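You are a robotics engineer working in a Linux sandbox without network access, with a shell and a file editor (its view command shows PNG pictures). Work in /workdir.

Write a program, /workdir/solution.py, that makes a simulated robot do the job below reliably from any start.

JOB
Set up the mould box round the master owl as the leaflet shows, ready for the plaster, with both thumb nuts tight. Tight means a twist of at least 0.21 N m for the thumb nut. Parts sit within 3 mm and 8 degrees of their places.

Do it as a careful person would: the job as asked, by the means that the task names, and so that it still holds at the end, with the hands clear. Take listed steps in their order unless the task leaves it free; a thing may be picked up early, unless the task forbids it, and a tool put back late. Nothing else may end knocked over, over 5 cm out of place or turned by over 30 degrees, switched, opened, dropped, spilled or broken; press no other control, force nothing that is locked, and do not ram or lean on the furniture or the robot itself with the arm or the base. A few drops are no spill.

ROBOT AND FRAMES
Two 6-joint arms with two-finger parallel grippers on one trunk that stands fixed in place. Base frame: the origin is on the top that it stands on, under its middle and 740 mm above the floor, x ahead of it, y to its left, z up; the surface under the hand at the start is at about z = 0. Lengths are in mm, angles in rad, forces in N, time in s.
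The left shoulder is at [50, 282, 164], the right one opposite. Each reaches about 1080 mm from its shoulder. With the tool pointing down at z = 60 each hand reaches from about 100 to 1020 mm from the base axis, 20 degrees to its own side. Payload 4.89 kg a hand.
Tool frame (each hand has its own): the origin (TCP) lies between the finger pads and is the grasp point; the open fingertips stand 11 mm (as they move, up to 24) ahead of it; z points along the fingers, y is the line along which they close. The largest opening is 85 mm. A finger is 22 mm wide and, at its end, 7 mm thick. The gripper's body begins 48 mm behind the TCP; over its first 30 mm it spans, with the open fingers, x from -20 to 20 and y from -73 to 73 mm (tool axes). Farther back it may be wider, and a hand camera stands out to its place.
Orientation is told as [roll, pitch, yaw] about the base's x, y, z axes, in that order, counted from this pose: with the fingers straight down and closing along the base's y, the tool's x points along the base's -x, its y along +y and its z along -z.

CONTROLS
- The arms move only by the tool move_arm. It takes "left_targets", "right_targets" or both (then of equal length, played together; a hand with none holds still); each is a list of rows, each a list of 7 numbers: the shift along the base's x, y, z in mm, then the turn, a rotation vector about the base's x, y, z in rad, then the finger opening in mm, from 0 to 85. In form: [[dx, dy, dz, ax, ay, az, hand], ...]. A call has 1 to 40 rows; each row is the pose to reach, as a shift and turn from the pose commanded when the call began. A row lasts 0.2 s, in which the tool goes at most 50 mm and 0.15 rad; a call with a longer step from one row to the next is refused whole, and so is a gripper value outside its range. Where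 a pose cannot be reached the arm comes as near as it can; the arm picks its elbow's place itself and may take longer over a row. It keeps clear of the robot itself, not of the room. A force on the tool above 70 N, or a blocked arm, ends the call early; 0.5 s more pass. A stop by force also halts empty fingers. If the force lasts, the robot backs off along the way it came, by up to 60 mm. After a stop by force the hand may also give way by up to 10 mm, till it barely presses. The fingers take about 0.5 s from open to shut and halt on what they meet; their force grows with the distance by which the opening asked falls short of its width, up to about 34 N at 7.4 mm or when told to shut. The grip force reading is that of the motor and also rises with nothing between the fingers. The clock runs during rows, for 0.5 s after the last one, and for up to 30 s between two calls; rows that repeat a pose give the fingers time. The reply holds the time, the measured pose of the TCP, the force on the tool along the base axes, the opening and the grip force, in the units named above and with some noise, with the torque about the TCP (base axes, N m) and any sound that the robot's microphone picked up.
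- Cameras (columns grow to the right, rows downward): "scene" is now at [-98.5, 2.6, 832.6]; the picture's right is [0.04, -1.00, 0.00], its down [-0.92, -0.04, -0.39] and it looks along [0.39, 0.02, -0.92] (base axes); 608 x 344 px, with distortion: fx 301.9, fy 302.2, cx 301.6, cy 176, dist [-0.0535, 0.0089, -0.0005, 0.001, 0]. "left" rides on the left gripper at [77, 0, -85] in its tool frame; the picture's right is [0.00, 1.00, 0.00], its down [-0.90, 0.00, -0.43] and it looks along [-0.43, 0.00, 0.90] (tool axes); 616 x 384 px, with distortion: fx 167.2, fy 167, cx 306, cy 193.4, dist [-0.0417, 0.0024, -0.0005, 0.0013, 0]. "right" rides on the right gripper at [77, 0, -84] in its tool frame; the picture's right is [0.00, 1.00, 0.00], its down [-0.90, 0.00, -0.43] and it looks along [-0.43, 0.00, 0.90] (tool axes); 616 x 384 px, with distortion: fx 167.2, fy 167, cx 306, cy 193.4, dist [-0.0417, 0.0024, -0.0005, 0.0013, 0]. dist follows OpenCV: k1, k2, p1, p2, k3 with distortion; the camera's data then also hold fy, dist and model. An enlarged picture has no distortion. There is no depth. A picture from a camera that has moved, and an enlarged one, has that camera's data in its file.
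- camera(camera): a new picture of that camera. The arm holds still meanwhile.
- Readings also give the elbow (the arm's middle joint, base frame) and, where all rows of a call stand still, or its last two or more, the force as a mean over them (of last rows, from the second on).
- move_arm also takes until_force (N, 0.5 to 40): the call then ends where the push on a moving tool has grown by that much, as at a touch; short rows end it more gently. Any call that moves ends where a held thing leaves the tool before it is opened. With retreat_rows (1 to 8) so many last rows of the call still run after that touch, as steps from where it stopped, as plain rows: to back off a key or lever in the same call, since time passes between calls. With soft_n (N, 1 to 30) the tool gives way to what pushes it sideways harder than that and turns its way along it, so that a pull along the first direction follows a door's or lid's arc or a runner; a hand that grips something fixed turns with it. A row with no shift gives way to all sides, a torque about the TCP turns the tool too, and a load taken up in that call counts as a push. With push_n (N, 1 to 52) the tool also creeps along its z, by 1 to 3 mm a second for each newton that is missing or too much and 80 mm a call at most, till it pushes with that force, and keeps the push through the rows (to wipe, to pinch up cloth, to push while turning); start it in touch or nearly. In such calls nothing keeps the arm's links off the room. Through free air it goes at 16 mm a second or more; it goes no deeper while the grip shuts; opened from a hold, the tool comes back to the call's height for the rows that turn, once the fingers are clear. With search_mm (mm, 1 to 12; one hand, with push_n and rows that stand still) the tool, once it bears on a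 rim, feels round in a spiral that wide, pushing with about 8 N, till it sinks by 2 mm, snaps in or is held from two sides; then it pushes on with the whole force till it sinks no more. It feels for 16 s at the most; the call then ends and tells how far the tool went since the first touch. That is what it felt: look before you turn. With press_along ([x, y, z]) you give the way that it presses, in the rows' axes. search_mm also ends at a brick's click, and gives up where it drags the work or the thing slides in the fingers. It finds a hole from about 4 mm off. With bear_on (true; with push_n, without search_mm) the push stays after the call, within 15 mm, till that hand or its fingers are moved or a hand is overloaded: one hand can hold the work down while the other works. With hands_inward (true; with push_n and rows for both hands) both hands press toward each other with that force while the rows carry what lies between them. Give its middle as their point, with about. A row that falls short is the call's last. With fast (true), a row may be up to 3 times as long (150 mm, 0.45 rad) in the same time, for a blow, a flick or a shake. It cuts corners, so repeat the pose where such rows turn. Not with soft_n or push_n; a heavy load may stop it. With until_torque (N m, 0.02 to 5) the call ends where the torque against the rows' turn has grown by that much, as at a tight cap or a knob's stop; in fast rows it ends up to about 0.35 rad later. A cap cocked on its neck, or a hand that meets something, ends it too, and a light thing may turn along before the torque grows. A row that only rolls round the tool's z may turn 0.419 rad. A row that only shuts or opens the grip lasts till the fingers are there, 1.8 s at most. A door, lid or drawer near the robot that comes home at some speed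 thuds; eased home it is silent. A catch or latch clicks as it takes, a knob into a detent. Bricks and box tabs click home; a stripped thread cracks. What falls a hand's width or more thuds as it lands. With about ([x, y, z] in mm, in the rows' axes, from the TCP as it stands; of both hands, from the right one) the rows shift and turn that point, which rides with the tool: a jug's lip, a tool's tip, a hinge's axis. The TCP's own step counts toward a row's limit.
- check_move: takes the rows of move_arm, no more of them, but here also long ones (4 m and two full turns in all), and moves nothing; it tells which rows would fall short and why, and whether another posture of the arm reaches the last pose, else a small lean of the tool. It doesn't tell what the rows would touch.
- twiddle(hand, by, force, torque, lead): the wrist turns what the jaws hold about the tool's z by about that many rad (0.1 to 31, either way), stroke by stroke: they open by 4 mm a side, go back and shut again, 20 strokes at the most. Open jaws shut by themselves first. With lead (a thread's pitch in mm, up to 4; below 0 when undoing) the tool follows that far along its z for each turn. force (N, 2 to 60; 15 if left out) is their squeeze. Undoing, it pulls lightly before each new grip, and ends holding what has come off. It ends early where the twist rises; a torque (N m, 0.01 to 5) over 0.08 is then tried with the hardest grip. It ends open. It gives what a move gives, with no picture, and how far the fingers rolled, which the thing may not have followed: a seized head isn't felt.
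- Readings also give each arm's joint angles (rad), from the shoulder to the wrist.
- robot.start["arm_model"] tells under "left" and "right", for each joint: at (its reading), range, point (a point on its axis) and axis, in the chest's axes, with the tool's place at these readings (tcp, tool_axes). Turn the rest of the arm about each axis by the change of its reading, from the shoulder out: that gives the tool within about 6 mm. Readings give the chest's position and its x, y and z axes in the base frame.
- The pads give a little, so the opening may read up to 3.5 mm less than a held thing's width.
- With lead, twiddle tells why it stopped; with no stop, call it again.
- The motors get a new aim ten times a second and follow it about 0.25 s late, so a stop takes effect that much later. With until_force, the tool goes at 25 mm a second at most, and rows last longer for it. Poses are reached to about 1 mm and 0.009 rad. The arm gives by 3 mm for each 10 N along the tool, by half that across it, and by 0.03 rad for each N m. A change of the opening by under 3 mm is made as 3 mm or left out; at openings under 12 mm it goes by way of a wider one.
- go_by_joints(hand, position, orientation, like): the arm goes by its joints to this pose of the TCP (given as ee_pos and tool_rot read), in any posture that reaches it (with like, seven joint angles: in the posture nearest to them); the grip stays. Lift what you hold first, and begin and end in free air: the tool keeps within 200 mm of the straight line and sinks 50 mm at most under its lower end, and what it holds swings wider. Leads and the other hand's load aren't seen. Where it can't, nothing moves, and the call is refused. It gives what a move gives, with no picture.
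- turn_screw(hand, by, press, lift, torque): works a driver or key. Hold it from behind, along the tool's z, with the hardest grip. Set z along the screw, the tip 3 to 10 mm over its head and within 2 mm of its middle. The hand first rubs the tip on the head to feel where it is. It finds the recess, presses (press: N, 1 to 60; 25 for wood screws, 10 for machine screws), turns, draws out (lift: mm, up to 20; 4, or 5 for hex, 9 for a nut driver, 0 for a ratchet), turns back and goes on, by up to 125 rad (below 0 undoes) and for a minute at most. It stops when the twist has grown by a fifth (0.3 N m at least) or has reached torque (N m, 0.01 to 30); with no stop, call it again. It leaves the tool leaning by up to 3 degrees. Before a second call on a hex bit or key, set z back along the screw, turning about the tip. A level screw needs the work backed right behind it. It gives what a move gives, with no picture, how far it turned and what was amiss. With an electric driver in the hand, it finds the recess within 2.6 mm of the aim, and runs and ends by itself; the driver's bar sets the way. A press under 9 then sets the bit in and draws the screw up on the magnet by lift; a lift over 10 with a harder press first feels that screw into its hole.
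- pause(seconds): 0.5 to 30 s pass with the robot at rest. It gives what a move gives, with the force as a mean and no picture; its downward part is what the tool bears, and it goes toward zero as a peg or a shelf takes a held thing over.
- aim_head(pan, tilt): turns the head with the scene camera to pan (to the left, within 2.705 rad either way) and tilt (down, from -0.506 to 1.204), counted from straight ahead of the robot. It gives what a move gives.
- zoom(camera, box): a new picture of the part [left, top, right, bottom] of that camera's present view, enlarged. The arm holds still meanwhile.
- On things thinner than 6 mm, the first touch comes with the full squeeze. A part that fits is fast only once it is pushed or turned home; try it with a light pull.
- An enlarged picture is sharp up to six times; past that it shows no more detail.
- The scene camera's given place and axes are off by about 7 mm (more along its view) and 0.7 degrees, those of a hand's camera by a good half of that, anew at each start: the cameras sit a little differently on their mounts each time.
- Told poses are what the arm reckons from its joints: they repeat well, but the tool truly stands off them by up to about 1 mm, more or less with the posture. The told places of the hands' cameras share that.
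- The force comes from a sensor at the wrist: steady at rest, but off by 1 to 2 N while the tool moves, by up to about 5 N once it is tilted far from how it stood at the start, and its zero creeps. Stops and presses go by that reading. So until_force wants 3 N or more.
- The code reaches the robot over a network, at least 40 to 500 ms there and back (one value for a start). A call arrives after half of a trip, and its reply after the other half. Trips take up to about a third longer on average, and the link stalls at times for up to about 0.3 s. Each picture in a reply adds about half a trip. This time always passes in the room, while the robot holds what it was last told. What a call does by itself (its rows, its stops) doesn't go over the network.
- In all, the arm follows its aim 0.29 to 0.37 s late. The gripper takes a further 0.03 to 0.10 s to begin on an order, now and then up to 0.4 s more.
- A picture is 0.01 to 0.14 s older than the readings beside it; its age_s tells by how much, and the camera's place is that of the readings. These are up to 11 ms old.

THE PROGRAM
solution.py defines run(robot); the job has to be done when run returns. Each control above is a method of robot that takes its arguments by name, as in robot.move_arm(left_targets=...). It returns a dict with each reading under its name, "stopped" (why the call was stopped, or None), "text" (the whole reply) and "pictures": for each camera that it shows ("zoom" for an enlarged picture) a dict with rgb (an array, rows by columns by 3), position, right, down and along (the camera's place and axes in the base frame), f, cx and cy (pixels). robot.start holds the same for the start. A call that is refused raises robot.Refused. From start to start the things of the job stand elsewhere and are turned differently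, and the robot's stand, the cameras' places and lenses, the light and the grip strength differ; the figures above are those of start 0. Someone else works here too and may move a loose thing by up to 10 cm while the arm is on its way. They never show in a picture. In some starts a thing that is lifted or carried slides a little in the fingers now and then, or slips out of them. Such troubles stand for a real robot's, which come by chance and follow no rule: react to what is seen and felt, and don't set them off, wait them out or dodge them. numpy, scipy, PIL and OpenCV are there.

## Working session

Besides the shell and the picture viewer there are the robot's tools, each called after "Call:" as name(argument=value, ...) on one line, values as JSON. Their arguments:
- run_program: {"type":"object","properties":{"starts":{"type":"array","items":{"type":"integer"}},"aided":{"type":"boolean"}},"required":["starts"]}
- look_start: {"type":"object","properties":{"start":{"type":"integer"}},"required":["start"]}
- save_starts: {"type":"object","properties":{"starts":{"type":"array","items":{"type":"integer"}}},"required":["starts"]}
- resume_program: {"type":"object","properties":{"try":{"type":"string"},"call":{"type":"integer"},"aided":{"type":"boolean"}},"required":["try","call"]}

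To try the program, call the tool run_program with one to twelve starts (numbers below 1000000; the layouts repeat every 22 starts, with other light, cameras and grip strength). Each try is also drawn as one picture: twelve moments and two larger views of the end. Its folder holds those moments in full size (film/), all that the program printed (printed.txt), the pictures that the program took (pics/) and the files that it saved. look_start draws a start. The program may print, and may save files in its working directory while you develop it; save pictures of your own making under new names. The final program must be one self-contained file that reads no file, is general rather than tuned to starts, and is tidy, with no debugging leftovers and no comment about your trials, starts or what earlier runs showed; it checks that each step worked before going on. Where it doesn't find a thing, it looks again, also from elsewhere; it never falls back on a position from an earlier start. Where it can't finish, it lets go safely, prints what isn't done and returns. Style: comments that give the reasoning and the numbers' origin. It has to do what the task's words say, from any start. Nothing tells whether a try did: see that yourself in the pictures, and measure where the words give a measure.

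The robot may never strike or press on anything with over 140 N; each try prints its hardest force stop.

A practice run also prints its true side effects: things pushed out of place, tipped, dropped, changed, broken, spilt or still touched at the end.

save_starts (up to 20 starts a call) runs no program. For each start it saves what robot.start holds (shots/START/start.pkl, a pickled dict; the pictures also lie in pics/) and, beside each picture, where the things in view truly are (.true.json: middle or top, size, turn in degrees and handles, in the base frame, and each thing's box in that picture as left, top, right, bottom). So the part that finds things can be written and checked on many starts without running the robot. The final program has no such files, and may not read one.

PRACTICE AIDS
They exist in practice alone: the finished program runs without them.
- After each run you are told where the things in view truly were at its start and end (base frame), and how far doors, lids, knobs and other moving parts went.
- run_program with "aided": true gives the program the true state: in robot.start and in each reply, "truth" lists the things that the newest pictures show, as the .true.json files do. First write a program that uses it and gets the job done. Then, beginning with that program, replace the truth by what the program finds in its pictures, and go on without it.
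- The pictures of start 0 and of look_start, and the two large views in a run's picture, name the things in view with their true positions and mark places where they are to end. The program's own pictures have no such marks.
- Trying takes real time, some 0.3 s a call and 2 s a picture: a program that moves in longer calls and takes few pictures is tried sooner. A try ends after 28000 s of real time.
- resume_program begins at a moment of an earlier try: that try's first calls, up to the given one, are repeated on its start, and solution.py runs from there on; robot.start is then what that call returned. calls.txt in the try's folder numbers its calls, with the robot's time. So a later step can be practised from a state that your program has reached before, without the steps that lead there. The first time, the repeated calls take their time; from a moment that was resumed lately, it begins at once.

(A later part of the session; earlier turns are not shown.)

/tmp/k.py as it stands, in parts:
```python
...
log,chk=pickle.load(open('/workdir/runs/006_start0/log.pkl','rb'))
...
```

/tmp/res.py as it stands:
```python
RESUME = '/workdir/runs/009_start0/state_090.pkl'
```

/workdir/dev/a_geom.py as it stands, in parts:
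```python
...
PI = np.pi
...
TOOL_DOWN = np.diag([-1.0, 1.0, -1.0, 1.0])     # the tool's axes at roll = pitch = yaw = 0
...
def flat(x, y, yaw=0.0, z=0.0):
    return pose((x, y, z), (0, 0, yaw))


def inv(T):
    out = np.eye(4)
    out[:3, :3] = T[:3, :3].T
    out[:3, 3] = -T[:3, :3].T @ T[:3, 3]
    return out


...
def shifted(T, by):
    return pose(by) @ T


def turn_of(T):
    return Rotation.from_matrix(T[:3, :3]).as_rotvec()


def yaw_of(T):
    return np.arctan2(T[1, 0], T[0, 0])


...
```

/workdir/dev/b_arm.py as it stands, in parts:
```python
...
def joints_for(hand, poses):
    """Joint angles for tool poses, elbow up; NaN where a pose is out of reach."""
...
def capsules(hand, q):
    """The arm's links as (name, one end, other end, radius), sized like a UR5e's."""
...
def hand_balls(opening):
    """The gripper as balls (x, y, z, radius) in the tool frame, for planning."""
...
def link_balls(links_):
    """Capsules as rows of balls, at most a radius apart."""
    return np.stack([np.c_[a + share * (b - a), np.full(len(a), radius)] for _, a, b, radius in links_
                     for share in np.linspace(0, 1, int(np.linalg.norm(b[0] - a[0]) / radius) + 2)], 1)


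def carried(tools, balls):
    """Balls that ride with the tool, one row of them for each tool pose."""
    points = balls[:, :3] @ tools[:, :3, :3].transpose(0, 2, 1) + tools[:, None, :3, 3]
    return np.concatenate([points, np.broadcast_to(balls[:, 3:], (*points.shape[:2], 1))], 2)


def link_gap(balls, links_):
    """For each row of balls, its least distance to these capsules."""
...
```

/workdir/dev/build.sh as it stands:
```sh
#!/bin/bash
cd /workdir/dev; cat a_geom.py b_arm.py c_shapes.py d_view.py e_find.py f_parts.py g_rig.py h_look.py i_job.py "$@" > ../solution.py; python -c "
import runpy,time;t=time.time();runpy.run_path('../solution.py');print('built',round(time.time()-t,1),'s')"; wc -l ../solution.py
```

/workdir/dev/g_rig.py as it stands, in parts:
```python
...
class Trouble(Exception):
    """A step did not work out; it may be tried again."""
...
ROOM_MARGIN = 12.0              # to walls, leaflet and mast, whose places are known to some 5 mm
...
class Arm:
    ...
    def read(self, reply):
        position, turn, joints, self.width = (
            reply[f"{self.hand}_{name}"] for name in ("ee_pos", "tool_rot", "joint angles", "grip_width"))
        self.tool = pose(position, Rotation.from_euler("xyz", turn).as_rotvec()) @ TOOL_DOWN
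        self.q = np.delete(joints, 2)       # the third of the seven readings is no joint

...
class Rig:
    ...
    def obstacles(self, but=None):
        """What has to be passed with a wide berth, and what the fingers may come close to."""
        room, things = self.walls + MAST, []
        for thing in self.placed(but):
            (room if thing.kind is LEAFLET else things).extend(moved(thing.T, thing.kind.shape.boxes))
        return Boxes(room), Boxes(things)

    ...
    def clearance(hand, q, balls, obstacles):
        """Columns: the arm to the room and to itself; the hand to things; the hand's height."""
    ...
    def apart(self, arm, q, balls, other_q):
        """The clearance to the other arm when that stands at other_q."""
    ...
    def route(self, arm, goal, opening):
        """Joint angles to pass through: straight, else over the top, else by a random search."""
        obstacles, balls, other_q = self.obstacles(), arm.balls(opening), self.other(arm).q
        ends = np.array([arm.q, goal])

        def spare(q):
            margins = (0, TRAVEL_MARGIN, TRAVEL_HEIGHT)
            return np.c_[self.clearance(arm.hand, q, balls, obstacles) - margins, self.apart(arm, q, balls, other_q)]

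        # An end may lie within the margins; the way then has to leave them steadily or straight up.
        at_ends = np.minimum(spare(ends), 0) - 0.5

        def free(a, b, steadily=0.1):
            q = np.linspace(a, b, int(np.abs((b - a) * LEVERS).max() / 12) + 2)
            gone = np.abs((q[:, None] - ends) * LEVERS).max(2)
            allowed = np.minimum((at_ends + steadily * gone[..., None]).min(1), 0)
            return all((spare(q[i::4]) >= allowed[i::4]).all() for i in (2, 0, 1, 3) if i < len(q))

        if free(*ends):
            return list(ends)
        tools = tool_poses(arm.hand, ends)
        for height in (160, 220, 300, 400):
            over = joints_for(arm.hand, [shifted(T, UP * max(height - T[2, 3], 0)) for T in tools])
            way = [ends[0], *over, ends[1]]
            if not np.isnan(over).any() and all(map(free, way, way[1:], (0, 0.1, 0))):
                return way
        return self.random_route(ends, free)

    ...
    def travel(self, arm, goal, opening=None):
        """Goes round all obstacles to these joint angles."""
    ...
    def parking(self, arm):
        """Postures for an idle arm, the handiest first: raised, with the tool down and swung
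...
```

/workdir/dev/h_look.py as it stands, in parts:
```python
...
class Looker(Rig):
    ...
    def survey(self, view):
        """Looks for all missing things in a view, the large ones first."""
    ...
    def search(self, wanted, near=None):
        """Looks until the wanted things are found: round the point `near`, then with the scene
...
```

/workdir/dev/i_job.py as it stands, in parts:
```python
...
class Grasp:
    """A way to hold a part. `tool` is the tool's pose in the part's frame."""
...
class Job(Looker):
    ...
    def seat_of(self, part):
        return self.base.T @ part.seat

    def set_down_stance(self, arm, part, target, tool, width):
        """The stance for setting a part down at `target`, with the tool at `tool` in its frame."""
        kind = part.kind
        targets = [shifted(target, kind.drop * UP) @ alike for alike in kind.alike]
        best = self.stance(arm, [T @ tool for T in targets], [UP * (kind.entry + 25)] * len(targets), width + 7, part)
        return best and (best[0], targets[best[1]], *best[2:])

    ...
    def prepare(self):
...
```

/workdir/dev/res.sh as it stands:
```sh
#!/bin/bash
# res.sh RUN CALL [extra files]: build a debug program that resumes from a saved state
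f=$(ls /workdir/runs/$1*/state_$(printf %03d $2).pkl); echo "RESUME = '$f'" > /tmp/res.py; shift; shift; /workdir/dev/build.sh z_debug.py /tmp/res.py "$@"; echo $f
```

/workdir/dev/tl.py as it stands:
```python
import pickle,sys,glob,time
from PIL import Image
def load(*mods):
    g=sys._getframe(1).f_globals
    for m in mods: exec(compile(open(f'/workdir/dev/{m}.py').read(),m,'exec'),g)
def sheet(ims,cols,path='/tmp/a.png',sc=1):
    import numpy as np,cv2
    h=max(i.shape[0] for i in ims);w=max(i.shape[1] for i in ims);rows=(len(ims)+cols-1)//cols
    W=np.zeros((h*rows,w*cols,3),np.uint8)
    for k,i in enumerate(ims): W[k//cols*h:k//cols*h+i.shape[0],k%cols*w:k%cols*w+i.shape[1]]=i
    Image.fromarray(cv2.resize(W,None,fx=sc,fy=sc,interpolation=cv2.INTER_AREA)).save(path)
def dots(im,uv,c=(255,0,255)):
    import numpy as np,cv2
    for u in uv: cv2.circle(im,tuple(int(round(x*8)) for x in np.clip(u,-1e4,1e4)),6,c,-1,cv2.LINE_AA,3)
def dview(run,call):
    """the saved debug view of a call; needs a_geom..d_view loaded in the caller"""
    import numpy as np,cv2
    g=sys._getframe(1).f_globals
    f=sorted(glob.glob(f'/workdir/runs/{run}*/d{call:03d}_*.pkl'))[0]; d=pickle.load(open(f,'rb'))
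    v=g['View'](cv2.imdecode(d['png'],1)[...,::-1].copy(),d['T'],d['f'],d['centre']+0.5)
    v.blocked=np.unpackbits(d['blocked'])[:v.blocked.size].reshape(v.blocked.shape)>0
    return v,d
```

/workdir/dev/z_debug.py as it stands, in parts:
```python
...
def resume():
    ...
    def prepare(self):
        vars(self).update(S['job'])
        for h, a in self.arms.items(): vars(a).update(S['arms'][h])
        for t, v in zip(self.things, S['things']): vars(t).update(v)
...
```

View /tmp/a.png

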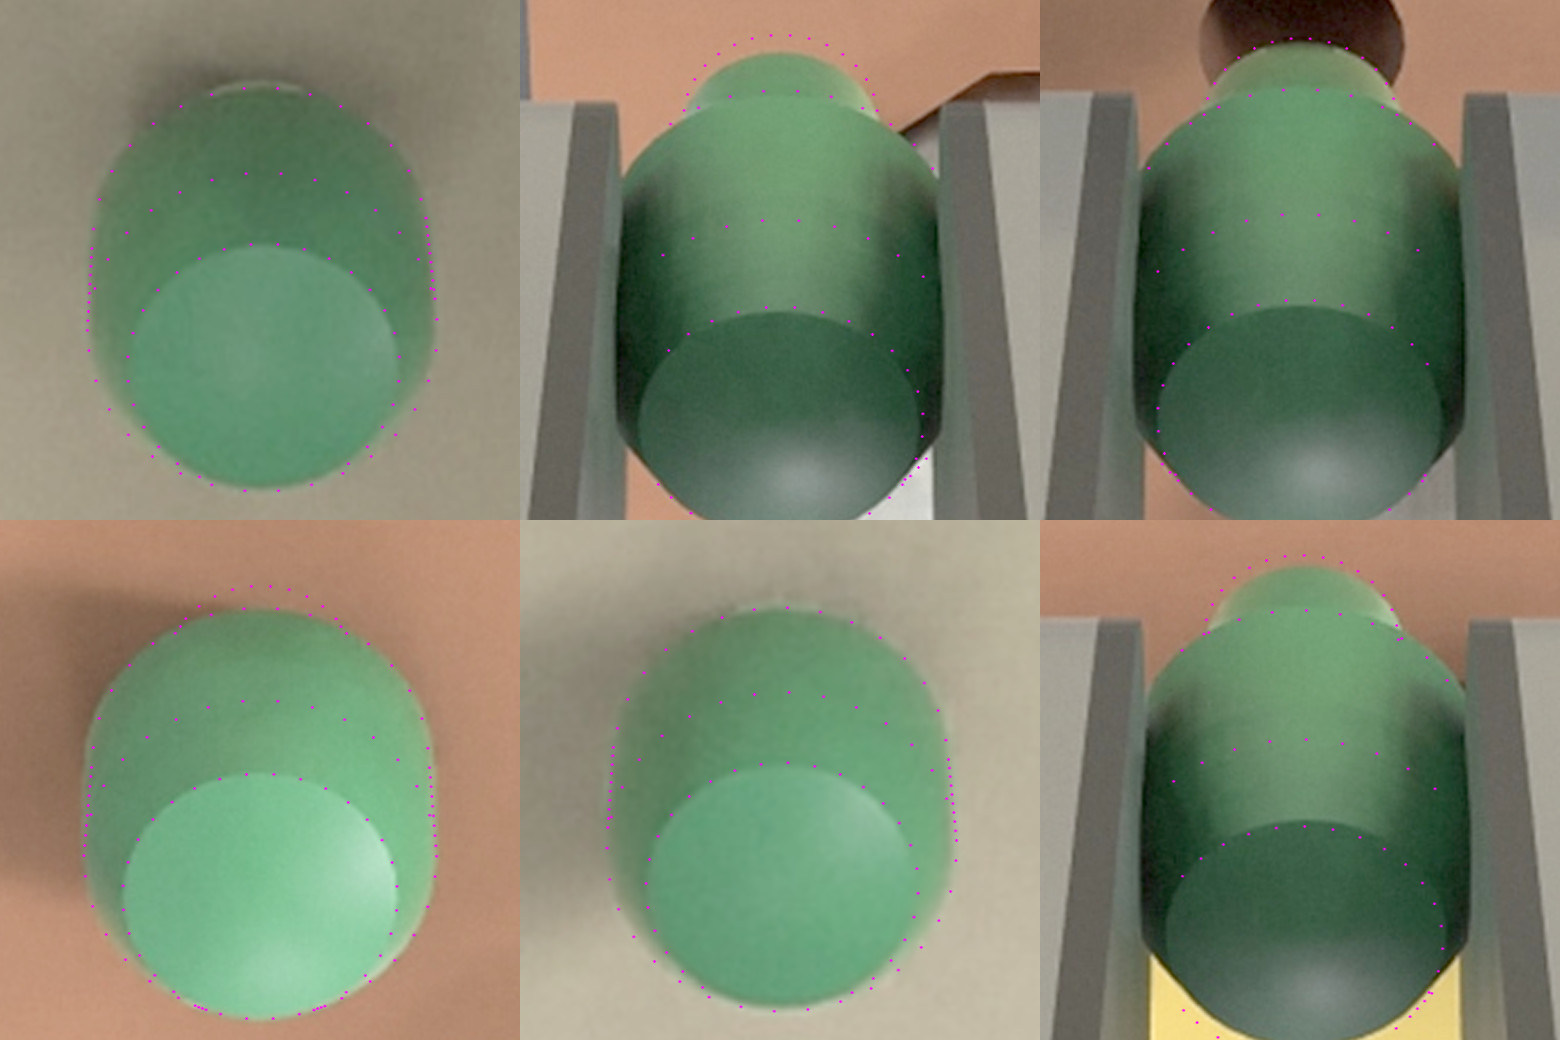

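```bash
cd /workdir/dev; cat m6.py; ls ../shots; cat > off.py <<'E'
from tl import *
import numpy as np
def job_from(run,call,g):
    S=pickle.load(open(sorted(glob.glob(f'/workdir/runs/{run}*/state_{call:03d}.pkl'))[0],'rb'))
    class R: start=pickle.load(open('/workdir/shots/0/start.pkl','rb')); Refused=KeyError
    J=g['Job'](R()); vars(J).update(S['job'])
    for h,a in J.arms.items(): vars(a).update(S['arms'][h])
    for t,v in zip(J.things,S['things']): vars(t).update(v)
    return J
ALL=('a_geom','b_arm','c_shapes','d_view','e_find','f_parts','g_rig','h_look','i_job')
np.set_printoptions(precision=2,suppress=True,linewidth=170)
E
cat > t4.py <<'E'
from off import *
load(*ALL)
J=job_from('010',272,globals()); part=J.parts[11]; arm=J.arms['right']; other=J.arms['left']
print(part.T[:3,3])
for lean in (0,.26,-.26,.52,-.52):
  for x in (26,-26,45,-45):
    for flip in (0,PI):
        g=Grasp(x,0,40,8,0,flip,lean); T=part.T@g.tool
        q=joints_for('right',[shifted(T,-s*70*T[:3,2]) for s in (0,.3,1)])
        if np.isnan(q).any(): continue
        b=hand_balls(17); c=J.clearance('right',q,b,J.obstacles(part)).min(0)
        ap=[J.apart(arm,q,b,p).min() for p in J.parking(other)]
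        print(lean,x,round(flip),c,'apart %.1f'%max(ap),J.parking(other)[np.argmax(ap)][[0,2]], bool(J.set_down_stance(arm,part,J.seat_of(part),g.tool,8)))
E
python t4.py
```

```text
from tl import *
load('a_geom','b_arm','c_shapes','d_view')
from scipy.optimize import least_squares
pb=pickle.load(open('p_base2.pkl','rb'));C=pose([pb['c%d'%i] for i in range(3)],[pb['c%d'%i] for i in range(3,6)])
def V(run,n,C=C):
    q=pickle.load(open(f'../runs/{run}/{n}.pkl','rb'));return View(np.array(Image.open(f'../runs/{run}/{n}.png').convert('RGB')),camera_pose(q)@C,q['f'],(q['cx'],q['cy']),'right')
def tune(make,p,views,Ts,doubt,steps):
    p=np.array(p,float)
    def cost(p,refit=False):
        s=make(tuple(p));c=0
        for i,v in enumerate(views):
            if refit: Ts[i],sc=fit(s,Ts[i],v,doubt,2.5)
            P,D=visible_edges(s,Ts[i],v,());px,n,o,f=edge_offsets(P,D,Ts[i],v,8)
            c+=np.mean(np.log1p((np.where(f,o,8)/1.5)**2))
        return c
    for it in range(len(steps)):
        best=cost(p,True)
        for j in range(len(p)):
            for sg in(1,-1):
                while 1:
                    q=p.copy();q[j]+=sg*steps[it]*(.1 if abs(p[j])<3 else 1);c=cost(q)
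                    if c<best-1e-4: best,p=c,q
                    else: break
        print(round(best,3),p.round(2).tolist(),flush=True)
    ims=[]
    for v,T in zip(views,Ts):
        s=make(tuple(p));T,sc=fit(s,T,v,doubt,2);im=v.rgb.copy();dots(im,v.project(apply(T,visible_edges(s,T,v,())[0])));ims.append(im);print(T[:3,3].round(1),sc)
    return ims
A='004_start0';B='005_start0';r=np.radians
ims=tune(owl_shape,owl_shape.__defaults__[0],[V(B,'owl0'),V(B,'owl1'),V(B,'owl2')],[flat(355,-113,r(82))]*3,[.1,.1,.05,1e-4,1e-4,.01],[1,.5,.25])
ims+=tune(stud_shape,stud_shape.__defaults__[0],[V(A,'stud0'),V(A,'stud1'),V(B,'claw2')],[flat(376,-366),flat(502,-321),flat(40,-158)],[1,1,.3,1e-4,1e-4,1e-4],[.4,.2,.1])
v=V(A,'rack1',np.eye(4));s=board_shape(190,70,74,(39,70));T,sc=fit(s,flat(337,322,r(-115),6),v,[5,5,5,.02,.02,.02],6);print(sc)
im=v.rgb.copy();dots(im,v.project(apply(T,visible_edges(s,T,v,())[0])));ims.append(im)
sheet(ims,3)
0
1
10
11
2
3
4
5
6
7
8
9
[213.16 380.45   6.  ]
0 26 3 [33.11 27.89 45.89] apart -17.1 [0.6 0.5] True
0 -26 3 [21.21 27.89 45.89] apart -5.9 [-0.05  1.6 ] True
0 45 3 [39.15 28.01 45.89] apart -16.7 [0.6 0.5] False
0 -45 3 [18.7  28.01 45.89] apart 3.9 [0.  0.5] False
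0.26 26 3 [17.12 28.73 46.73] apart -15.0 [0.  0.5] False
0.26 45 3 [19.94 28.79 46.73] apart -17.2 [0.6 0.5] False
-0.26 26 3 [48.   28.73 46.73] apart -15.9 [0.6 0.5] True
-0.26 -26 3 [32.44 28.73 46.73] apart -15.6 [0.1 1.6] False
-0.26 45 3 [48.   32.29 46.73] apart -11.0 [0.6 0.5] False
-0.26 -45 3 [27.67 28.79 46.73] apart -11.4 [0.1 1.6] False
-0.52 26 3 [48.   29.24 47.24] apart -9.2 [1.2 0.5] False
-0.52 -26 3 [38.23 29.24 47.24] apart -17.2 [0.4 1.6] False
-0.52 45 3 [48.   33.91 47.24] apart -0.5 [1.2 0.5] False
-0.52 -45 3 [33.14 29.28 47.24] apart -16.7 [0.4 1.6] False
```

```bash
cd /workdir/dev; cat > /tmp/x.py <<'E'
import re
def xrun(self):
    self.prepare()
    arm, other = self.arms['right'], self.arms['left']
    self.travel(arm, joints_for('right', flat(330, 130, 0, 260) @ TOOL_DOWN)[0], 17)
    foot = np.array([60, 420, 0.]); out = []
    for park in ([0, -0.15, 0.5, 0.35, PI / 2, 0], [-1.2, -0.15, 0.5, 0.35, PI / 2, 0], [-2.3, -0.15, 0.5, 0.35, PI / 2, 0]):
        self.park(other, np.array(park))
        for bearing in (-0.26, -1.0):
            u = np.array([np.cos(bearing), np.sin(bearing), 0])
            for z in (30, 70):
                for yaw in (0, 0.8, 1.57, 2.4, -0.8):
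                    ds = np.arange(230, 90, -4.)
                    poses = [flat(*(foot + d * u)[:2], bearing + yaw + 1.57, z) @ TOOL_DOWN for d in ds]
                    poses = [shifted(poses[0], (0, 0, 190))] + poses
                    rows = [[*(T[:3, 3] - arm.tool[:3, 3]), *turn_of(T @ inv(arm.tool)), 17] for T in poses]
                    t = self.robot.robot.check_move(right_targets=np.round(rows, 4).tolist())['text']
                    out.append((other.q, poses, t))
    pickle.dump(out, open('chk.pkl', 'wb'))
Job.run = xrun
E
./res.sh 010 272 /tmp/x.py
```

```text
built 0.8 s
1680 ../solution.py
/workdir/runs/010_start0/state_272.pkl
```

Call:
resume_program(try="010_start0", call=272, aided=true)

```text
start 0: the program ran to its end; ended at 435 s after 1 calls; force stops 0; side effects: none; picture: runs/011_start0/film.png
truly, at the start (base frame, mm): mould base middle [301.0, 74.0, 57.0], turned -94.0 degrees; long mould board middle [295.0, 342.0, 41.0], turned -115.0 degrees; short mould board middle [212.0, 380.0, 37.0], turned -115.0 degrees; long mould board middle [337.0, 322.0, 41.0], turned -115.0 degrees; short mould board middle [253.0, 361.0, 37.0], turned -115.0 degrees; clay bed half middle [216.0, -210.0, 8.0], turned -83.0 degrees; clay bed half middle [285.0, -185.0, 8.0], turned -89.0 degrees; master owl middle [355.0, -113.0, 19.0], turned 82.0 degrees; pouring plug middle [445.0, 65.0, 13.0], turned 127.0 degrees; register stud middle [40.0, -158.0, 12.0], turned -24.0 degrees; register stud middle [502.0, -321.0, 12.0], turned -68.0 degrees; register stud middle [376.0, -366.0, 12.0], turned 93.0 degrees; register stud middle [467.0, -50.0, 12.0], turned -55.0 degrees; clamp claw middle [112.0, -291.0, 9.0],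 turned 42.0 degrees; clamp claw middle [77.0, -210.0, 9.0], turned -37.0 degrees; thumb nut middle [98.0, 123.0, 9.0], turned -179.0 degrees
truly, at the end (base frame, mm): mould base middle [302.0, 74.0, 57.0], turned -94.0 degrees; long mould board middle [306.0, 337.0, 41.0], turned -115.0 degrees; short mould board middle [226.0, 374.0, 37.0], turned -115.0 degrees; long mould board middle [364.0, 76.0, 57.0], turned 86.0 degrees; short mould board middle [263.0, 357.0, 37.0], turned -115.0 degrees; clay bed half middle [280.0, 76.0, 30.0], turned -94.0 degrees; clay bed half middle [324.0, 72.0, 30.0], turned -95.0 degrees; master owl middle [313.0, -109.0, 19.0], turned 55.0 degrees; pouring plug middle [445.0, 65.0, 13.0], turned 127.0 degrees; register stud middle [40.0, -158.0, 12.0], turned -24.0 degrees; register stud middle [502.0, -321.0, 12.0], turned -68.0 degrees; register stud middle [285.0, 132.0, 50.0], turned 164.0 degrees; register stud middle [267.0, 26.0, 40.0], turned -26.0 degrees; clamp claw middle [112.0, -291.0, 9.0], turned 42.0 degrees; clamp claw middle [77.0, -210.0, 9.0], turned -37.0 degrees; thumb nut middle [98.0, 123.0, 9.0], turned -179.0 degrees
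[273] TROUBLE the right arm did not get there: None
[273] <run_path>.Trouble: the right arm did not get there: None
[273] END 435 s xxxxxxxxxxx.....
```

```bash
cd /workdir/dev; sed -i 's/    self.prepare()/    self.first_look(); self.park(self.arms["left"])/' /tmp/x.py; python - <<'E'
s=open('z_debug.py').read()
s=s.replace("for h, a in self.arms.items(): vars(a).update(S['arms'][h])","for h, a in self.arms.items(): vars(a).update(S['arms'][h]); a.read(self.robot.start)")
open('z_debug.py','w').write(s)
E
./build.sh z_debug.py /tmp/x.py
```

```text
built 1.2 s
1679 ../solution.py
```

Call:
run_program(starts=[0], aided=true)

```text
start 0: the program ran to its end; ended at 25 s after 56 calls; force stops 1, the hardest at 89 N; side effects: none; picture: runs/012_start0/film.png
truly, at the start (base frame, mm): mould base middle [301.0, 74.0, 57.0], turned -94.0 degrees; long mould board middle [295.0, 342.0, 41.0], turned -115.0 degrees; short mould board middle [212.0, 380.0, 37.0], turned -115.0 degrees; long mould board middle [337.0, 322.0, 41.0], turned -115.0 degrees; short mould board middle [253.0, 361.0, 37.0], turned -115.0 degrees; clay bed half middle [216.0, -210.0, 8.0], turned -83.0 degrees; clay bed half middle [285.0, -185.0, 8.0], turned -89.0 degrees; master owl middle [355.0, -113.0, 19.0], turned 82.0 degrees; pouring plug middle [445.0, 65.0, 13.0], turned 127.0 degrees; register stud middle [40.0, -158.0, 12.0], turned -24.0 degrees; register stud middle [502.0, -321.0, 12.0], turned -68.0 degrees; register stud middle [376.0, -366.0, 12.0], turned 93.0 degrees; register stud middle [467.0, -50.0, 12.0], turned -55.0 degrees; clamp claw middle [112.0, -291.0, 9.0], turned 42.0 degrees; clamp claw middle [77.0, -210.0, 9.0], turned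 -37.0 degrees; thumb nut middle [98.0, 123.0, 9.0], turned -179.0 degrees
truly, at the end (base frame, mm): mould base middle [301.0, 74.0, 57.0], turned -94.0 degrees; long mould board middle [295.0, 342.0, 41.0], turned -115.0 degrees; short mould board middle [212.0, 380.0, 37.0], turned -115.0 degrees; long mould board middle [337.0, 322.0, 41.0], turned -115.0 degrees; short mould board middle [253.0, 361.0, 37.0], turned -115.0 degrees; clay bed half middle [216.0, -210.0, 8.0], turned -83.0 degrees; clay bed half middle [285.0, -185.0, 8.0], turned -89.0 degrees; master owl middle [355.0, -113.0, 19.0], turned 82.0 degrees; pouring plug middle [445.0, 65.0, 13.0], turned 127.0 degrees; register stud middle [40.0, -158.0, 12.0], turned -24.0 degrees; register stud middle [502.0, -321.0, 12.0], turned -68.0 degrees; register stud middle [376.0, -366.0, 12.0], turned 93.0 degrees; register stud middle [467.0, -50.0, 12.0], turned -55.0 degrees; clamp claw middle [112.0, -291.0, 9.0], turned 42.0 degrees; clamp claw middle [77.0, -210.0, 9.0], turned -37.0 degrees; thumb nut middle [98.0, 123.0, 9.0], turned -179.0 degrees
[16] TROUBLE the left arm did not get there: stopped in row 13 (left hand): the force on the tool passed its limit at 89 N (the readings are from after the stop); the commanded pose is now the measured one
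[16] <run_path>.Trouble: the left arm did not get there: stopped in row 13 (left hand): the force on the tool passed its limit at 89 N (the readings are from after the stop); the commanded pose is now the measured one
[16] END 25 s ................
```

```bash
cd /workdir/runs/012_start0; cat log.txt | cut -c1-250; cat calls.txt | sed -n 10,18p; ls film
```

```text
[11 1s] survey 2.8s found 18 missing ['claw']
[15 19s] route 3 0.2s
[16 25s]      move_arm {} z 723.00 F [-0.9, -0.5, 0.9] M [0.03, -0.09, 0.0] w 85.3 | stops so far: 1, the hardest at 89 N / stopped in row 13 (left hand): the force on the tool passed its limit at 89 N (the readings are from after the stop)
[16 25s] TROUBLE the left arm did not get there: stopped in row 13 (left hand): the force on the tool passed its limit at 89 N (the readings are from after the stop); the commanded pose is now the measured one
[16 25s] Traceback (most recent call last):
  File "solution.py", line 1657, in run
    try: _run(robot)
         ~~~~^^^^^^^
  File "solution.py", line 1544, in run
    Job(robot).run()
    ~~~~~~~~~~~~~~^^
  File "solution.py", line 1667, in xrun
    self.park(other, np.array(park))
    ~~~~~~~~~^^^^^^^^^^^^^^^^^^^^^^^
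  File "solution.py", line 1094, in park
    self.travel(arm, q)
    ~~~~~~~~~~~^^^^^^^^
  File "solution.py", line 1077, in travel
    self.arrive(arm, poses[-1], self.follow(arm, poses, opening))
    ~~~~~~~~~~~^^^^^^^^^^^^^^^^^^^^^^^^^^^^^^^^^^^^^^^^^^^^^^^^^^
  File "solution.py", line 1061, in arrive
    raise Trouble(f"the {arm.hand} arm did not get there: {reply['stopped']}")
<run_path>.Trouble: the left arm did not get there: stopped in row 13 (left hand): the force on the tool passed its limit at 89 N (the readings are from after the stop); the commanded pose is now the measured one

[16 25s] <run_path>.Trouble: the left arm did not get there: stopped in row 13 (left hand): the force on the tool passed its limit at 89 N (the readings are from after the stop); the commanded pose is now the measured one
[16 25s] END 25 s ................
10 2.5 s zoom
11 2.6 s zoom
12 8.3 s move_arm
13 11.2 s move_arm
14 14.4 s move_arm
15 14.5 s check_move
16 14.6 s check_move
17 14.7 s check_move
18 14.8 s check_move
00_0s.png
01_1s.png
02_1s.png
03_8s.png
04_8s.png
05_14s.png
06_14s.png
07_19s.png
08_19s.png
09_25s.png
10_25s.png
11_25s.png
```

View /workdir/runs/012_start0/film.png

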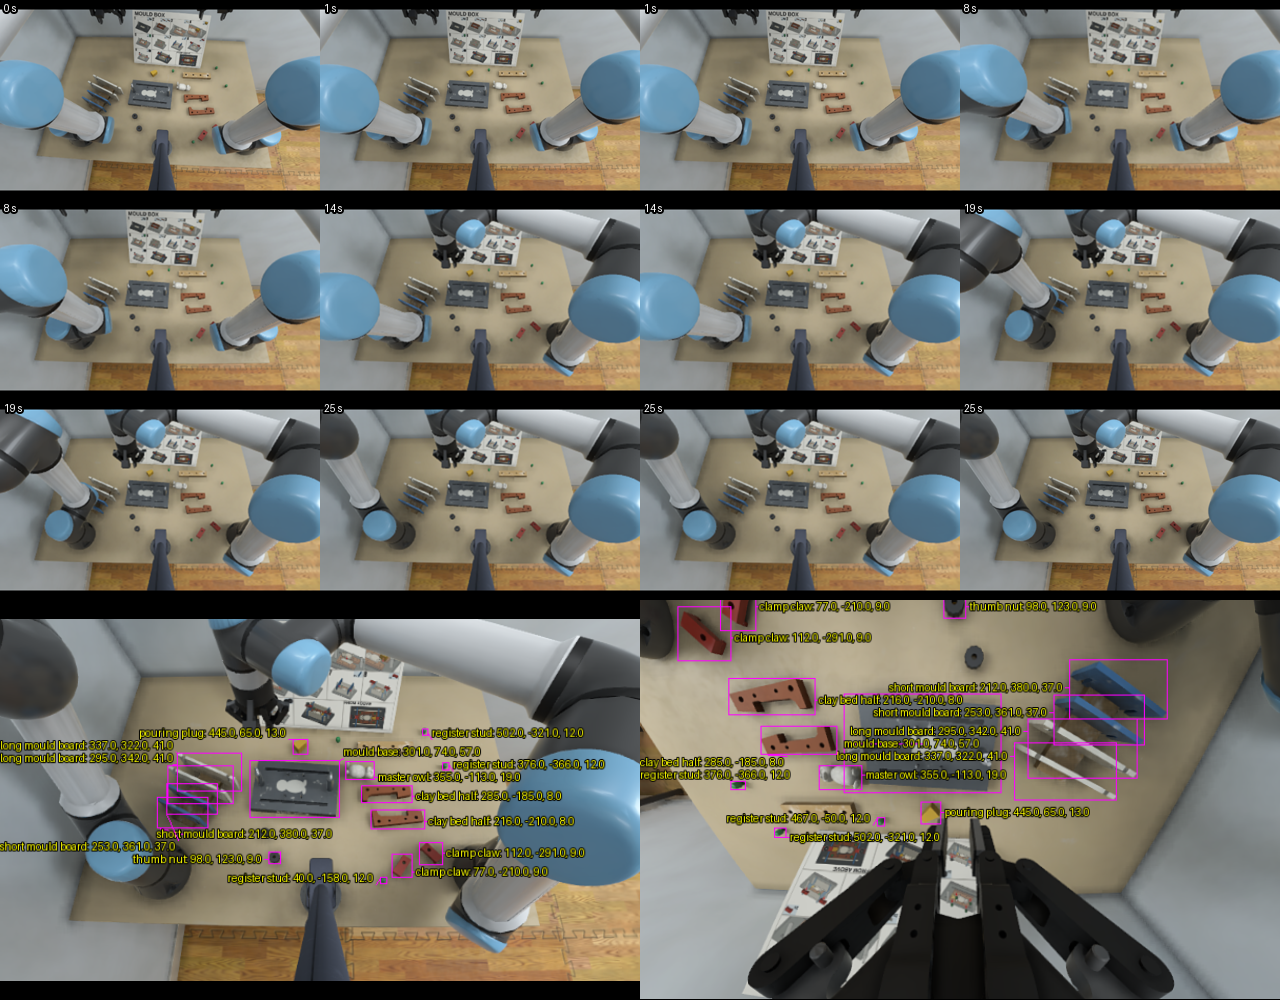

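```bash
cd /workdir/dev; python - <<'E'
s=open('g_rig.py').read()
s=s.replace('''        at_ends = np.minimum(spare(ends), 0) - 0.5
''','''        at_ends = np.minimum(spare(ends), 0) - 0.5
        if at_ends[1, 0] < -ROOM_MARGIN / 2:
            raise Trouble("there is no room for the arm at its goal")
''')
open('g_rig.py','w').write(s)
E
sed -i 's/, \[-2.3, -0.15, 0.5, 0.35, PI \/ 2, 0\])/)/' /tmp/x.py; ./build.sh z_debug.py /tmp/x.py
```

```text
built 0.7 s
1681 ../solution.py
```

Call:
run_program(starts=[0], aided=true)

```text
start 0: the program ran to its end; ended at 22 s after 55 calls; force stops 0; side effects: none; picture: runs/013_start0/film.png
truly, at the start (base frame, mm): mould base middle [301.0, 74.0, 57.0], turned -94.0 degrees; long mould board middle [295.0, 342.0, 41.0], turned -115.0 degrees; short mould board middle [212.0, 380.0, 37.0], turned -115.0 degrees; long mould board middle [337.0, 322.0, 41.0], turned -115.0 degrees; short mould board middle [253.0, 361.0, 37.0], turned -115.0 degrees; clay bed half middle [216.0, -210.0, 8.0], turned -83.0 degrees; clay bed half middle [285.0, -185.0, 8.0], turned -89.0 degrees; master owl middle [355.0, -113.0, 19.0], turned 82.0 degrees; pouring plug middle [445.0, 65.0, 13.0], turned 127.0 degrees; register stud middle [40.0, -158.0, 12.0], turned -24.0 degrees; register stud middle [502.0, -321.0, 12.0], turned -68.0 degrees; register stud middle [376.0, -366.0, 12.0], turned 93.0 degrees; register stud middle [467.0, -50.0, 12.0], turned -55.0 degrees; clamp claw middle [112.0, -291.0, 9.0], turned 42.0 degrees; clamp claw middle [77.0, -210.0, 9.0], turned -37.0 degrees; thumb nut middle [98.0, 123.0, 9.0], turned -179.0 degrees
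truly, at the end (base frame, mm): mould base middle [301.0, 74.0, 57.0], turned -94.0 degrees; long mould board middle [295.0, 342.0, 41.0], turned -115.0 degrees; short mould board middle [212.0, 380.0, 37.0], turned -115.0 degrees; long mould board middle [337.0, 322.0, 41.0], turned -115.0 degrees; short mould board middle [253.0, 361.0, 37.0], turned -115.0 degrees; clay bed half middle [216.0, -210.0, 8.0], turned -83.0 degrees; clay bed half middle [285.0, -185.0, 8.0], turned -89.0 degrees; master owl middle [355.0, -113.0, 19.0], turned 82.0 degrees; pouring plug middle [445.0, 65.0, 13.0], turned 127.0 degrees; register stud middle [40.0, -158.0, 12.0], turned -24.0 degrees; register stud middle [502.0, -321.0, 12.0], turned -68.0 degrees; register stud middle [376.0, -366.0, 12.0], turned 93.0 degrees; register stud middle [467.0, -50.0, 12.0], turned -55.0 degrees; clamp claw middle [112.0, -291.0, 9.0], turned 42.0 degrees; clamp claw middle [77.0, -210.0, 9.0], turned -37.0 degrees; thumb nut middle [98.0, 123.0, 9.0], turned -179.0 degrees
[15] END 20 s ................
```

```bash
cd /workdir/dev; cat > t5.py <<'E'
from off import *
import re
load(*ALL)
out=pickle.load(open('../runs/013_start0/chk.pkl','rb'))
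print(out[0][2][:700])
for oq,poses,t in out:
    m=re.search(r'rows? (\d+)',t)
    if not m: print('-',t[:80]); continue
    i=int(m.group(1))-1; T=poses[i]; q=joints_for('right',T)
    if np.isnan(q).any(): print('nan',i); continue
    body=carried(T[None],hand_balls(17)); links_=link_balls(capsules('right',q)[2:])
    print(oq[0].round(1),i,T[:3,3].round(), round(yaw_of(T),1),' '.join('%s %.0f/%.0f'%(c[0],link_gap(body,[c])[0],link_gap(links_,[c])[0]) for c in capsules('left',oq)[:4]), re.sub(r'\s+',' ',t[m.end():m.end()+70]))
E
python t5.py
```

```text
right hand would fall short: row 24, 25, 26, 27, 28, 29, 30, 31, 32, 33, 34, 35, 36 (row 24: the arm would meet the robot's body; short by 7.0 mm and 0.0 rad; no clear posture reaches the last pose from here)
0.0 23 [197. 383.  30.] -1.8 foot 19/74 column 11/41 shoulder 30/36 upper 50/24 , 25, 26, 27, 28, 29, 30, 31, 32, 33, 34, 35, 36 (row 24: the arm woul
0.0 25 [189. 386.  30.] -1.0 foot 24/68 column 23/33 shoulder 27/29 upper 60/17 , 27, 28, 29, 30, 31, 32, 33, 34, 35, 36 (row 26: the arm would meet t
0.0 25 [189. 386.  30.] -0.3 foot 35/68 column 8/33 shoulder 11/29 upper 71/17 , 27, 28, 29, 30, 31, 32, 33, 34, 35, 36 (row 26: the arm would meet t
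0.0 0 [282. 361. 220.] 0.6 foot 193/275 column 140/183 shoulder 145/189 upper 140/127 , 2, 3, 4, 5, 6, 7, 8, 9, 10, 11, 12, 13, 14, 15, 16, 17, 18, 19, 20, 
0.0 20 [209. 380.  30.] -2.6 foot 43/83 column 30/53 shoulder 3/48 upper 30/34 , 22, 23, 24, 25, 26, 27, 28, 29, 30, 31, 32, 33, 34, 35, 36 (row 21: 
0.0 23 [197. 383.  70.] -1.8 foot 40/102 column 11/42 shoulder 11/41 upper 45/30 , 25, 26, 27, 28, 29, 30, 31, 32, 33, 34, 35, 36 (row 24: the arm woul
0.0 27 [182. 388.  70.] -1.0 foot 33/92 column 16/26 shoulder -0/26 upper 41/16 , 29, 30, 31, 32, 33, 34, 35, 36 (row 28: the arm would meet the other
0.0 25 [189. 386.  70.] -0.3 foot 49/97 column 8/34 shoulder 6/33 upper 57/23 , 27, 28, 29, 30, 31, 32, 33, 34, 35, 36 (row 26: the arm would meet t
0.0 0 [282. 361. 260.] 0.6 foot 219/308 column 156/208 shoulder 159/216 upper 146/133 , 2, 3, 4, 5, 6, 7, 8, 9, 10, 11, 12, 13, 14, 15, 16, 17, 18, 19, 20, 
0.0 20 [209. 380.  70.] -2.6 foot 57/110 column 30/54 shoulder -4/52 upper 24/40 , 22, 23, 24, 25, 26, 27, 28, 29, 30, 31, 32, 33, 34, 35, 36 (row 21: 
0.0 1 [184. 226.  30.] -2.6 foot 97/146 column 99/129 shoulder 22/28 upper 45/43 , 3, 4, 5, 6, 7, 8, 9, 10, 11, 12, 13, 14, 15, 16, 17, 18, 19, 20, 21,
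0.0 1 [184. 226.  30.] -1.8 foot 114/146 column 117/129 shoulder 23/28 upper 36/43 , 3, 4, 5, 6, 7, 8, 9, 10, 11, 12, 13, 14, 15, 16, 17, 18, 19, 20, 21,
0.0 1 [184. 226.  30.] -1.0 foot 113/146 column 104/129 shoulder 22/28 upper 32/43 , 3, 4, 5, 6, 7, 8, 9, 10, 11, 12, 13, 14, 15, 16, 17, 18, 19, 20, 21,
0.0 1 [184. 226.  30.] -0.2 foot 111/146 column 114/129 shoulder 9/28 upper 25/43 , 3, 4, 5, 6, 7, 8, 9, 10, 11, 12, 13, 14, 15, 16, 17, 18, 19, 20, 21,
0.0 1 [184. 226.  30.] 2.9 foot 108/146 column 99/129 shoulder -23/28 upper -6/43 , 3, 4, 5, 6, 7, 8, 9, 10, 11, 12, 13, 14, 15, 16, 17, 18, 19, 20, 21,
0.0 1 [184. 226.  70.] -2.6 foot 116/168 column 99/130 shoulder 16/33 upper 27/47 , 3, 4, 5, 6, 7, 8, 9, 10, 11, 12, 13, 14, 15, 16, 17, 18, 19, 20, 21,
0.0 1 [184. 226.  70.] -1.8 foot 127/168 column 117/130 shoulder 2/33 upper 17/47 , 3, 4, 5, 6, 7, 8, 9, 10, 11, 12, 13, 14, 15, 16, 17, 18, 19, 20, 21,
0.0 1 [184. 226.  70.] -1.0 foot 134/168 column 104/130 shoulder 17/33 upper 28/47 , 3, 4, 5, 6, 7, 8, 9, 10, 11, 12, 13, 14, 15, 16, 17, 18, 19, 20, 21,
0.0 1 [184. 226.  70.] -0.2 foot 125/168 column 114/130 shoulder 4/33 upper 20/47 , 3, 4, 5, 6, 7, 8, 9, 10, 11, 12, 13, 14, 15, 16, 17, 18, 19, 20, 21,
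0.0 1 [184. 226.  70.] 2.9 foot 127/168 column 99/130 shoulder -33/33 upper -15/47 , 3, 4, 5, 6, 7, 8, 9, 10, 11, 12, 13, 14, 15, 16, 17, 18, 19, 20, 21,
-1.2 0 [282. 361. 220.] -1.8 foot 193/275 column 131/183 shoulder 6/99 upper -19/-8 , 2, 3, 4, 5, 6, 7, 8, 9, 10, 11, 12, 13, 14, 15, 16, 17, 18, 19, 20, 
-1.2 0 [282. 361. 220.] -1.0 foot 193/275 column 142/183 shoulder 6/99 upper -14/-8 , 2, 3, 4, 5, 6, 7, 8, 9, 10, 11, 12, 13, 14, 15, 16, 17, 18, 19, 20, 
-1.2 0 [282. 361. 220.] -0.3 foot 198/275 column 149/183 shoulder 10/99 upper -11/-8 , 2, 3, 4, 5, 6, 7, 8, 9, 10, 11, 12, 13, 14, 15, 16, 17, 18, 19, 20, 
-1.2 0 [282. 361. 220.] 0.6 foot 193/275 column 140/183 shoulder 7/99 upper -9/-8 , 2, 3, 4, 5, 6, 7, 8, 9, 10, 11, 12, 13, 14, 15, 16, 17, 18, 19, 20, 
-1.2 0 [282. 361. 220.] -2.6 foot 193/275 column 142/183 shoulder 7/99 upper -32/-8 , 2, 3, 4, 5, 6, 7, 8, 9, 10, 11, 12, 13, 14, 15, 16, 17, 18, 19, 20, 
-1.2 0 [282. 361. 260.] -1.8 foot 220/308 column 151/208 shoulder 33/137 upper -14/-8 , 2, 3, 4, 5, 6, 7, 8, 9, 10, 11, 12, 13, 14, 15, 16, 17, 18, 19, 20, 
-1.2 0 [282. 361. 260.] -1.0 foot 219/308 column 157/208 shoulder 32/137 upper -14/-8 , 2, 3, 4, 5, 6, 7, 8, 9, 10, 11, 12, 13, 14, 15, 16, 17, 18, 19, 20, 
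-1.2 0 [282. 361. 260.] -0.3 foot 224/308 column 166/208 shoulder 36/137 upper -7/-8 , 2, 3, 4, 5, 6, 7, 8, 9, 10, 11, 12, 13, 14, 15, 16, 17, 18, 19, 20, 
-1.2 0 [282. 361. 260.] 0.6 foot 219/308 column 156/208 shoulder 33/137 upper -8/-8 , 2, 3, 4, 5, 6, 7, 8, 9, 10, 11, 12, 13, 14, 15, 16, 17, 18, 19, 20, 
-1.2 0 [282. 361. 260.] -2.6 foot 219/308 column 157/208 shoulder 33/137 upper -34/-8 , 2, 3, 4, 5, 6, 7, 8, 9, 10, 11, 12, 13, 14, 15, 16, 17, 18, 19, 20, 
-1.2 0 [184. 226. 220.] -2.6 foot 193/275 column 131/183 shoulder 67/132 upper 13/-0 , 2, 3, 4, 5, 6, 7, 8, 9, 10, 11, 12, 13, 14, 15, 16, 17, 18, 19, 20, 
-1.2 0 [184. 226. 220.] -1.8 foot 193/275 column 142/183 shoulder 73/132 upper 5/-0 , 2, 3, 4, 5, 6, 7, 8, 9, 10, 11, 12, 13, 14, 15, 16, 17, 18, 19, 20, 
-1.2 0 [184. 226. 220.] -1.0 foot 198/275 column 149/183 shoulder 67/132 upper 11/-0 , 2, 3, 4, 5, 6, 7, 8, 9, 10, 11, 12, 13, 14, 15, 16, 17, 18, 19, 20, 
-1.2 0 [184. 226. 220.] -0.2 foot 193/275 column 140/183 shoulder 63/132 upper 3/-0 , 2, 3, 4, 5, 6, 7, 8, 9, 10, 11, 12, 13, 14, 15, 16, 17, 18, 19, 20, 
-1.2 0 [184. 226. 220.] 2.9 foot 193/275 column 142/183 shoulder 63/132 upper 4/-0 , 2, 3, 4, 5, 6, 7, 8, 9, 10, 11, 12, 13, 14, 15, 16, 17, 18, 19, 20, 
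-1.2 0 [184. 226. 260.] -2.6 foot 220/308 column 151/208 shoulder 82/165 upper 7/-5 , 2, 3, 4, 5, 6, 7, 8, 9, 10, 11, 12, 13, 14, 15, 16, 17, 18, 19, 20, 
-1.2 0 [184. 226. 260.] -1.8 foot 219/308 column 157/208 shoulder 88/165 upper -0/-5 , 2, 3, 4, 5, 6, 7, 8, 9, 10, 11, 12, 13, 14, 15, 16, 17, 18, 19, 20, 
-1.2 0 [184. 226. 260.] -1.0 foot 224/308 column 166/208 shoulder 83/165 upper 5/-5 , 2, 3, 4, 5, 6, 7, 8, 9, 10, 11, 12, 13, 14, 15, 16, 17, 18, 19, 20, 
-1.2 0 [184. 226. 260.] -0.2 foot 219/308 column 156/208 shoulder 82/165 upper -3/-5 , 2, 3, 4, 5, 6, 7, 8, 9, 10, 11, 12, 13, 14, 15, 16, 17, 18, 19, 20, 
-1.2 0 [184. 226. 260.] 2.9 foot 219/308 column 157/208 shoulder 82/165 upper -2/-5 , 2, 3, 4, 5, 6, 7, 8, 9, 10, 11, 12, 13, 14, 15, 16, 17, 18, 19, 20, 
```

```bash
cd /workdir/dev; cat s3.py; ls ../runs/007_start0 ../shots/0 ../shots/0/pics; python - <<'E'
import pickle,json
d=pickle.load(open('/workdir/runs/007_start0/survey.pkl','rb')); print(type(d), len(d))
def sh(x,n=0):
    if isinstance(x,dict): return {k:sh(v,n+1) for k,v in list(x.items())[:12]} if n<2 else list(x)[:10]
    if isinstance(x,(list,tuple)): return [len(x),sh(x[0],n+1)]
    return getattr(x,'shape',x)
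print(str(sh(d))[:800])
j=json.load(open('/workdir/shots/0/pics/000_scene.true.json')); print(str(j)[:700])
E
```

```text
from s1 import *
load('e_find')
DEBUG=len(sys.argv)>2
class Kind:
    def __init__(s,name,shape,colour,period=2*PI,mark=None,z=0): s.name,s.shape,s.colour,s.turns,s.mark,s.rests=name,shape,colour,period if type(period)==tuple else(0,period),mark or shape,[flat(0,0,0,z)]
LONG=board_shape(190,70,74,(39,70));SHORT=board_shape(140,62,50,(0,31));RACK=Shape([brick((-35,35),(-90,90),(0,18))],step=3)
slots=[(SHORT,flat(0,-69,0,6)),(SHORT,flat(0,-23,0,6)),(LONG,flat(0,23,0,6)),(LONG,flat(0,69,0,6))]
K=[[Kind('leaflet',leaflet_shape(),'not table',(-2.4,-.7),Shape([np.array([(x,y,z) for x in(-210,210) for y,z in((0,0),(90,150),(5,0))])],step=9))],[Kind('base',base_shape(),'grey')],[Kind('rack',joined((RACK,np.eye(4)),*slots,step=3),'blue',mark=joined(*slots[:2],step=9))],
 [Kind('clay+',clay_shape(1),'clay'),Kind('clay-',clay_shape(-1),'clay')],[Kind('plug',plug_shape(),'yellow')],[Kind('block',Shape([brick((-85,85),(-18,18),(0,16))],step=3),'wood',PI)],
 [Kind('claw',claw_shape(),'red')],[Kind('stud',stud_shape(),'green',.1)],[Kind('owl',owl_shape(),'white')],[Kind('nut',nut_shape(),'black',.1)]]
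ims=[]
for s in eval(sys.argv[1]):
    S=pickle.load(open(f'../runs/007_start{s}/survey.pkl','rb'));t0=time.time()
    v=stitch(S['zooms'],S['wide']);r=S['reply']
    v.blocked=v.outline(robot_pieces({h:np.delete(r[h+'_joint angles'],2) for h in SIDE},{h:85 for h in SIDE},v.eye,.014))|(v.rgb.max(2)==0)
    c=Colours(v,~v.blocked)
    n,lab,st,_=cv2.connectedComponentsWithStats((cv2.blur((c.table&~v.blocked).astype(np.float32),(7,7))>.9).astype(np.uint8))
    P=v.on_level(np.argwhere(lab==1+st[1:,4].argmax())[::7,::-1],0);lo,hi=np.percentile(P,[.1,99.9],axis=0)
    free=v.outline([brick((lo[0],hi[0]),(lo[1],hi[1]),(0,0))])&~v.blocked
    out=[];im=v.rgb.copy()
    for ks in K:
        for q,k,T in spot(ks,{'leaflet':1,'base':1,'rack':1}.get(ks[0].name,9),v,c,free,[(k.shape,T) for _,k,T in out]):
            out.append((q,k,T));dots(im,v.project(apply(T,visible_edges(k.shape,T,v,[])[0])))
    print(s,'table',lo[:2].round(),hi[:2].round(),'%.1fs'%(time.time()-t0),' '.join('%s %.2f'%(k.name,q) for q,k,T in out))
    im[v.blocked]//=2
    ims.append(cv2.resize(im,(990,515),interpolation=cv2.INTER_AREA))
sheet(ims,2)
../runs/007_start0:
calls.txt
film
film.png
pics
printed.txt
solution.py
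survey.pkl

../shots/0:
pics
start.pkl

../shots/0/pics:
000_left.json
000_left.png
000_left.true.json
000_right.json
000_right.png
000_right.true.json
000_scene.json
000_scene.png
000_scene.true.json
<class 'dict'> 4
{'wide': {'position': (3,), 'right': (3,), 'down': (3,), 'along': (3,), 'f': 301.9, 'cx': 301.6, 'cy': 176.0, 'fy': 302.2, 'dist': (5,), 'model': 'radial', 'age_s': 0.103, 'rgb': (344, 608, 3)}, 'zooms': [9, ['position', 'right', 'down', 'along', 'f', 'cx', 'cy', 'age_s', 'rgb']], 'truth': [144, ['name', 'centre', 'size', 'yaw', 'tilt', 'foot_top_z']], 'reply': {'stopped': None, 'text': 'time: 1.1\nleft_ee_pos: [501.0, 254.0, 336.1]\nleft_tool_rot: [0.0, -0.002, 0.002]\nleft_force: [0.2, -0.2, 0.1]\nleft_ft_torque: [0.03, 0.04, 0.0]\nleft_grip_width: 85.3\nleft_gripper_force: 0.0\nleft_joint angles: [0.072, -0.096, 0.0, 1.689, 1.595, 1.571, 0.073]\nleft_elbow: [19.1, 416.1, 587.1]\nright_ee_pos: [525.8, -195.4, 350.9]\nright_tool_rot: [0.0, 0.0, 0.0]\nright_force: [0.0, 0.1, 0.1]\nright_ft
{'time_s': 0.0, 'things': [{'name': 'mould base', 'centre': [301.0, 74.0, 57.0], 'size': [240.0, 156.0, 114.0], 'yaw': -94.0, 'tilt': 0, 'foot_top_z': [0.0, 114.0], 'box': [243, 133, 328, 191]}, {'name': 'long mould board', 'centre': [295.0, 342.0, 41.0], 'size': [190.0, 8.0, 70.0], 'yaw': -115.0, 'tilt': 0, 'foot_top_z': [6.0, 76.0], 'box': [167, 135, 226, 173]}, {'name': 'short mould board', 'centre': [212.0, 380.0, 37.0], 'size': [140.0, 8.0, 62.0], 'yaw': -115.0, 'tilt': 0, 'foot_top_z': [6.0, 68.0], 'box': [155, 165, 203, 196]}, {'name': 'long mould board', 'centre': [337.0, 322.0, 41.0], 'size': [190.0, 8.0, 70.0], 'yaw': -115.0, 'tilt': 0, 'foot_top_z': [6.0, 76.0], 'box': [176, 123, 
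```

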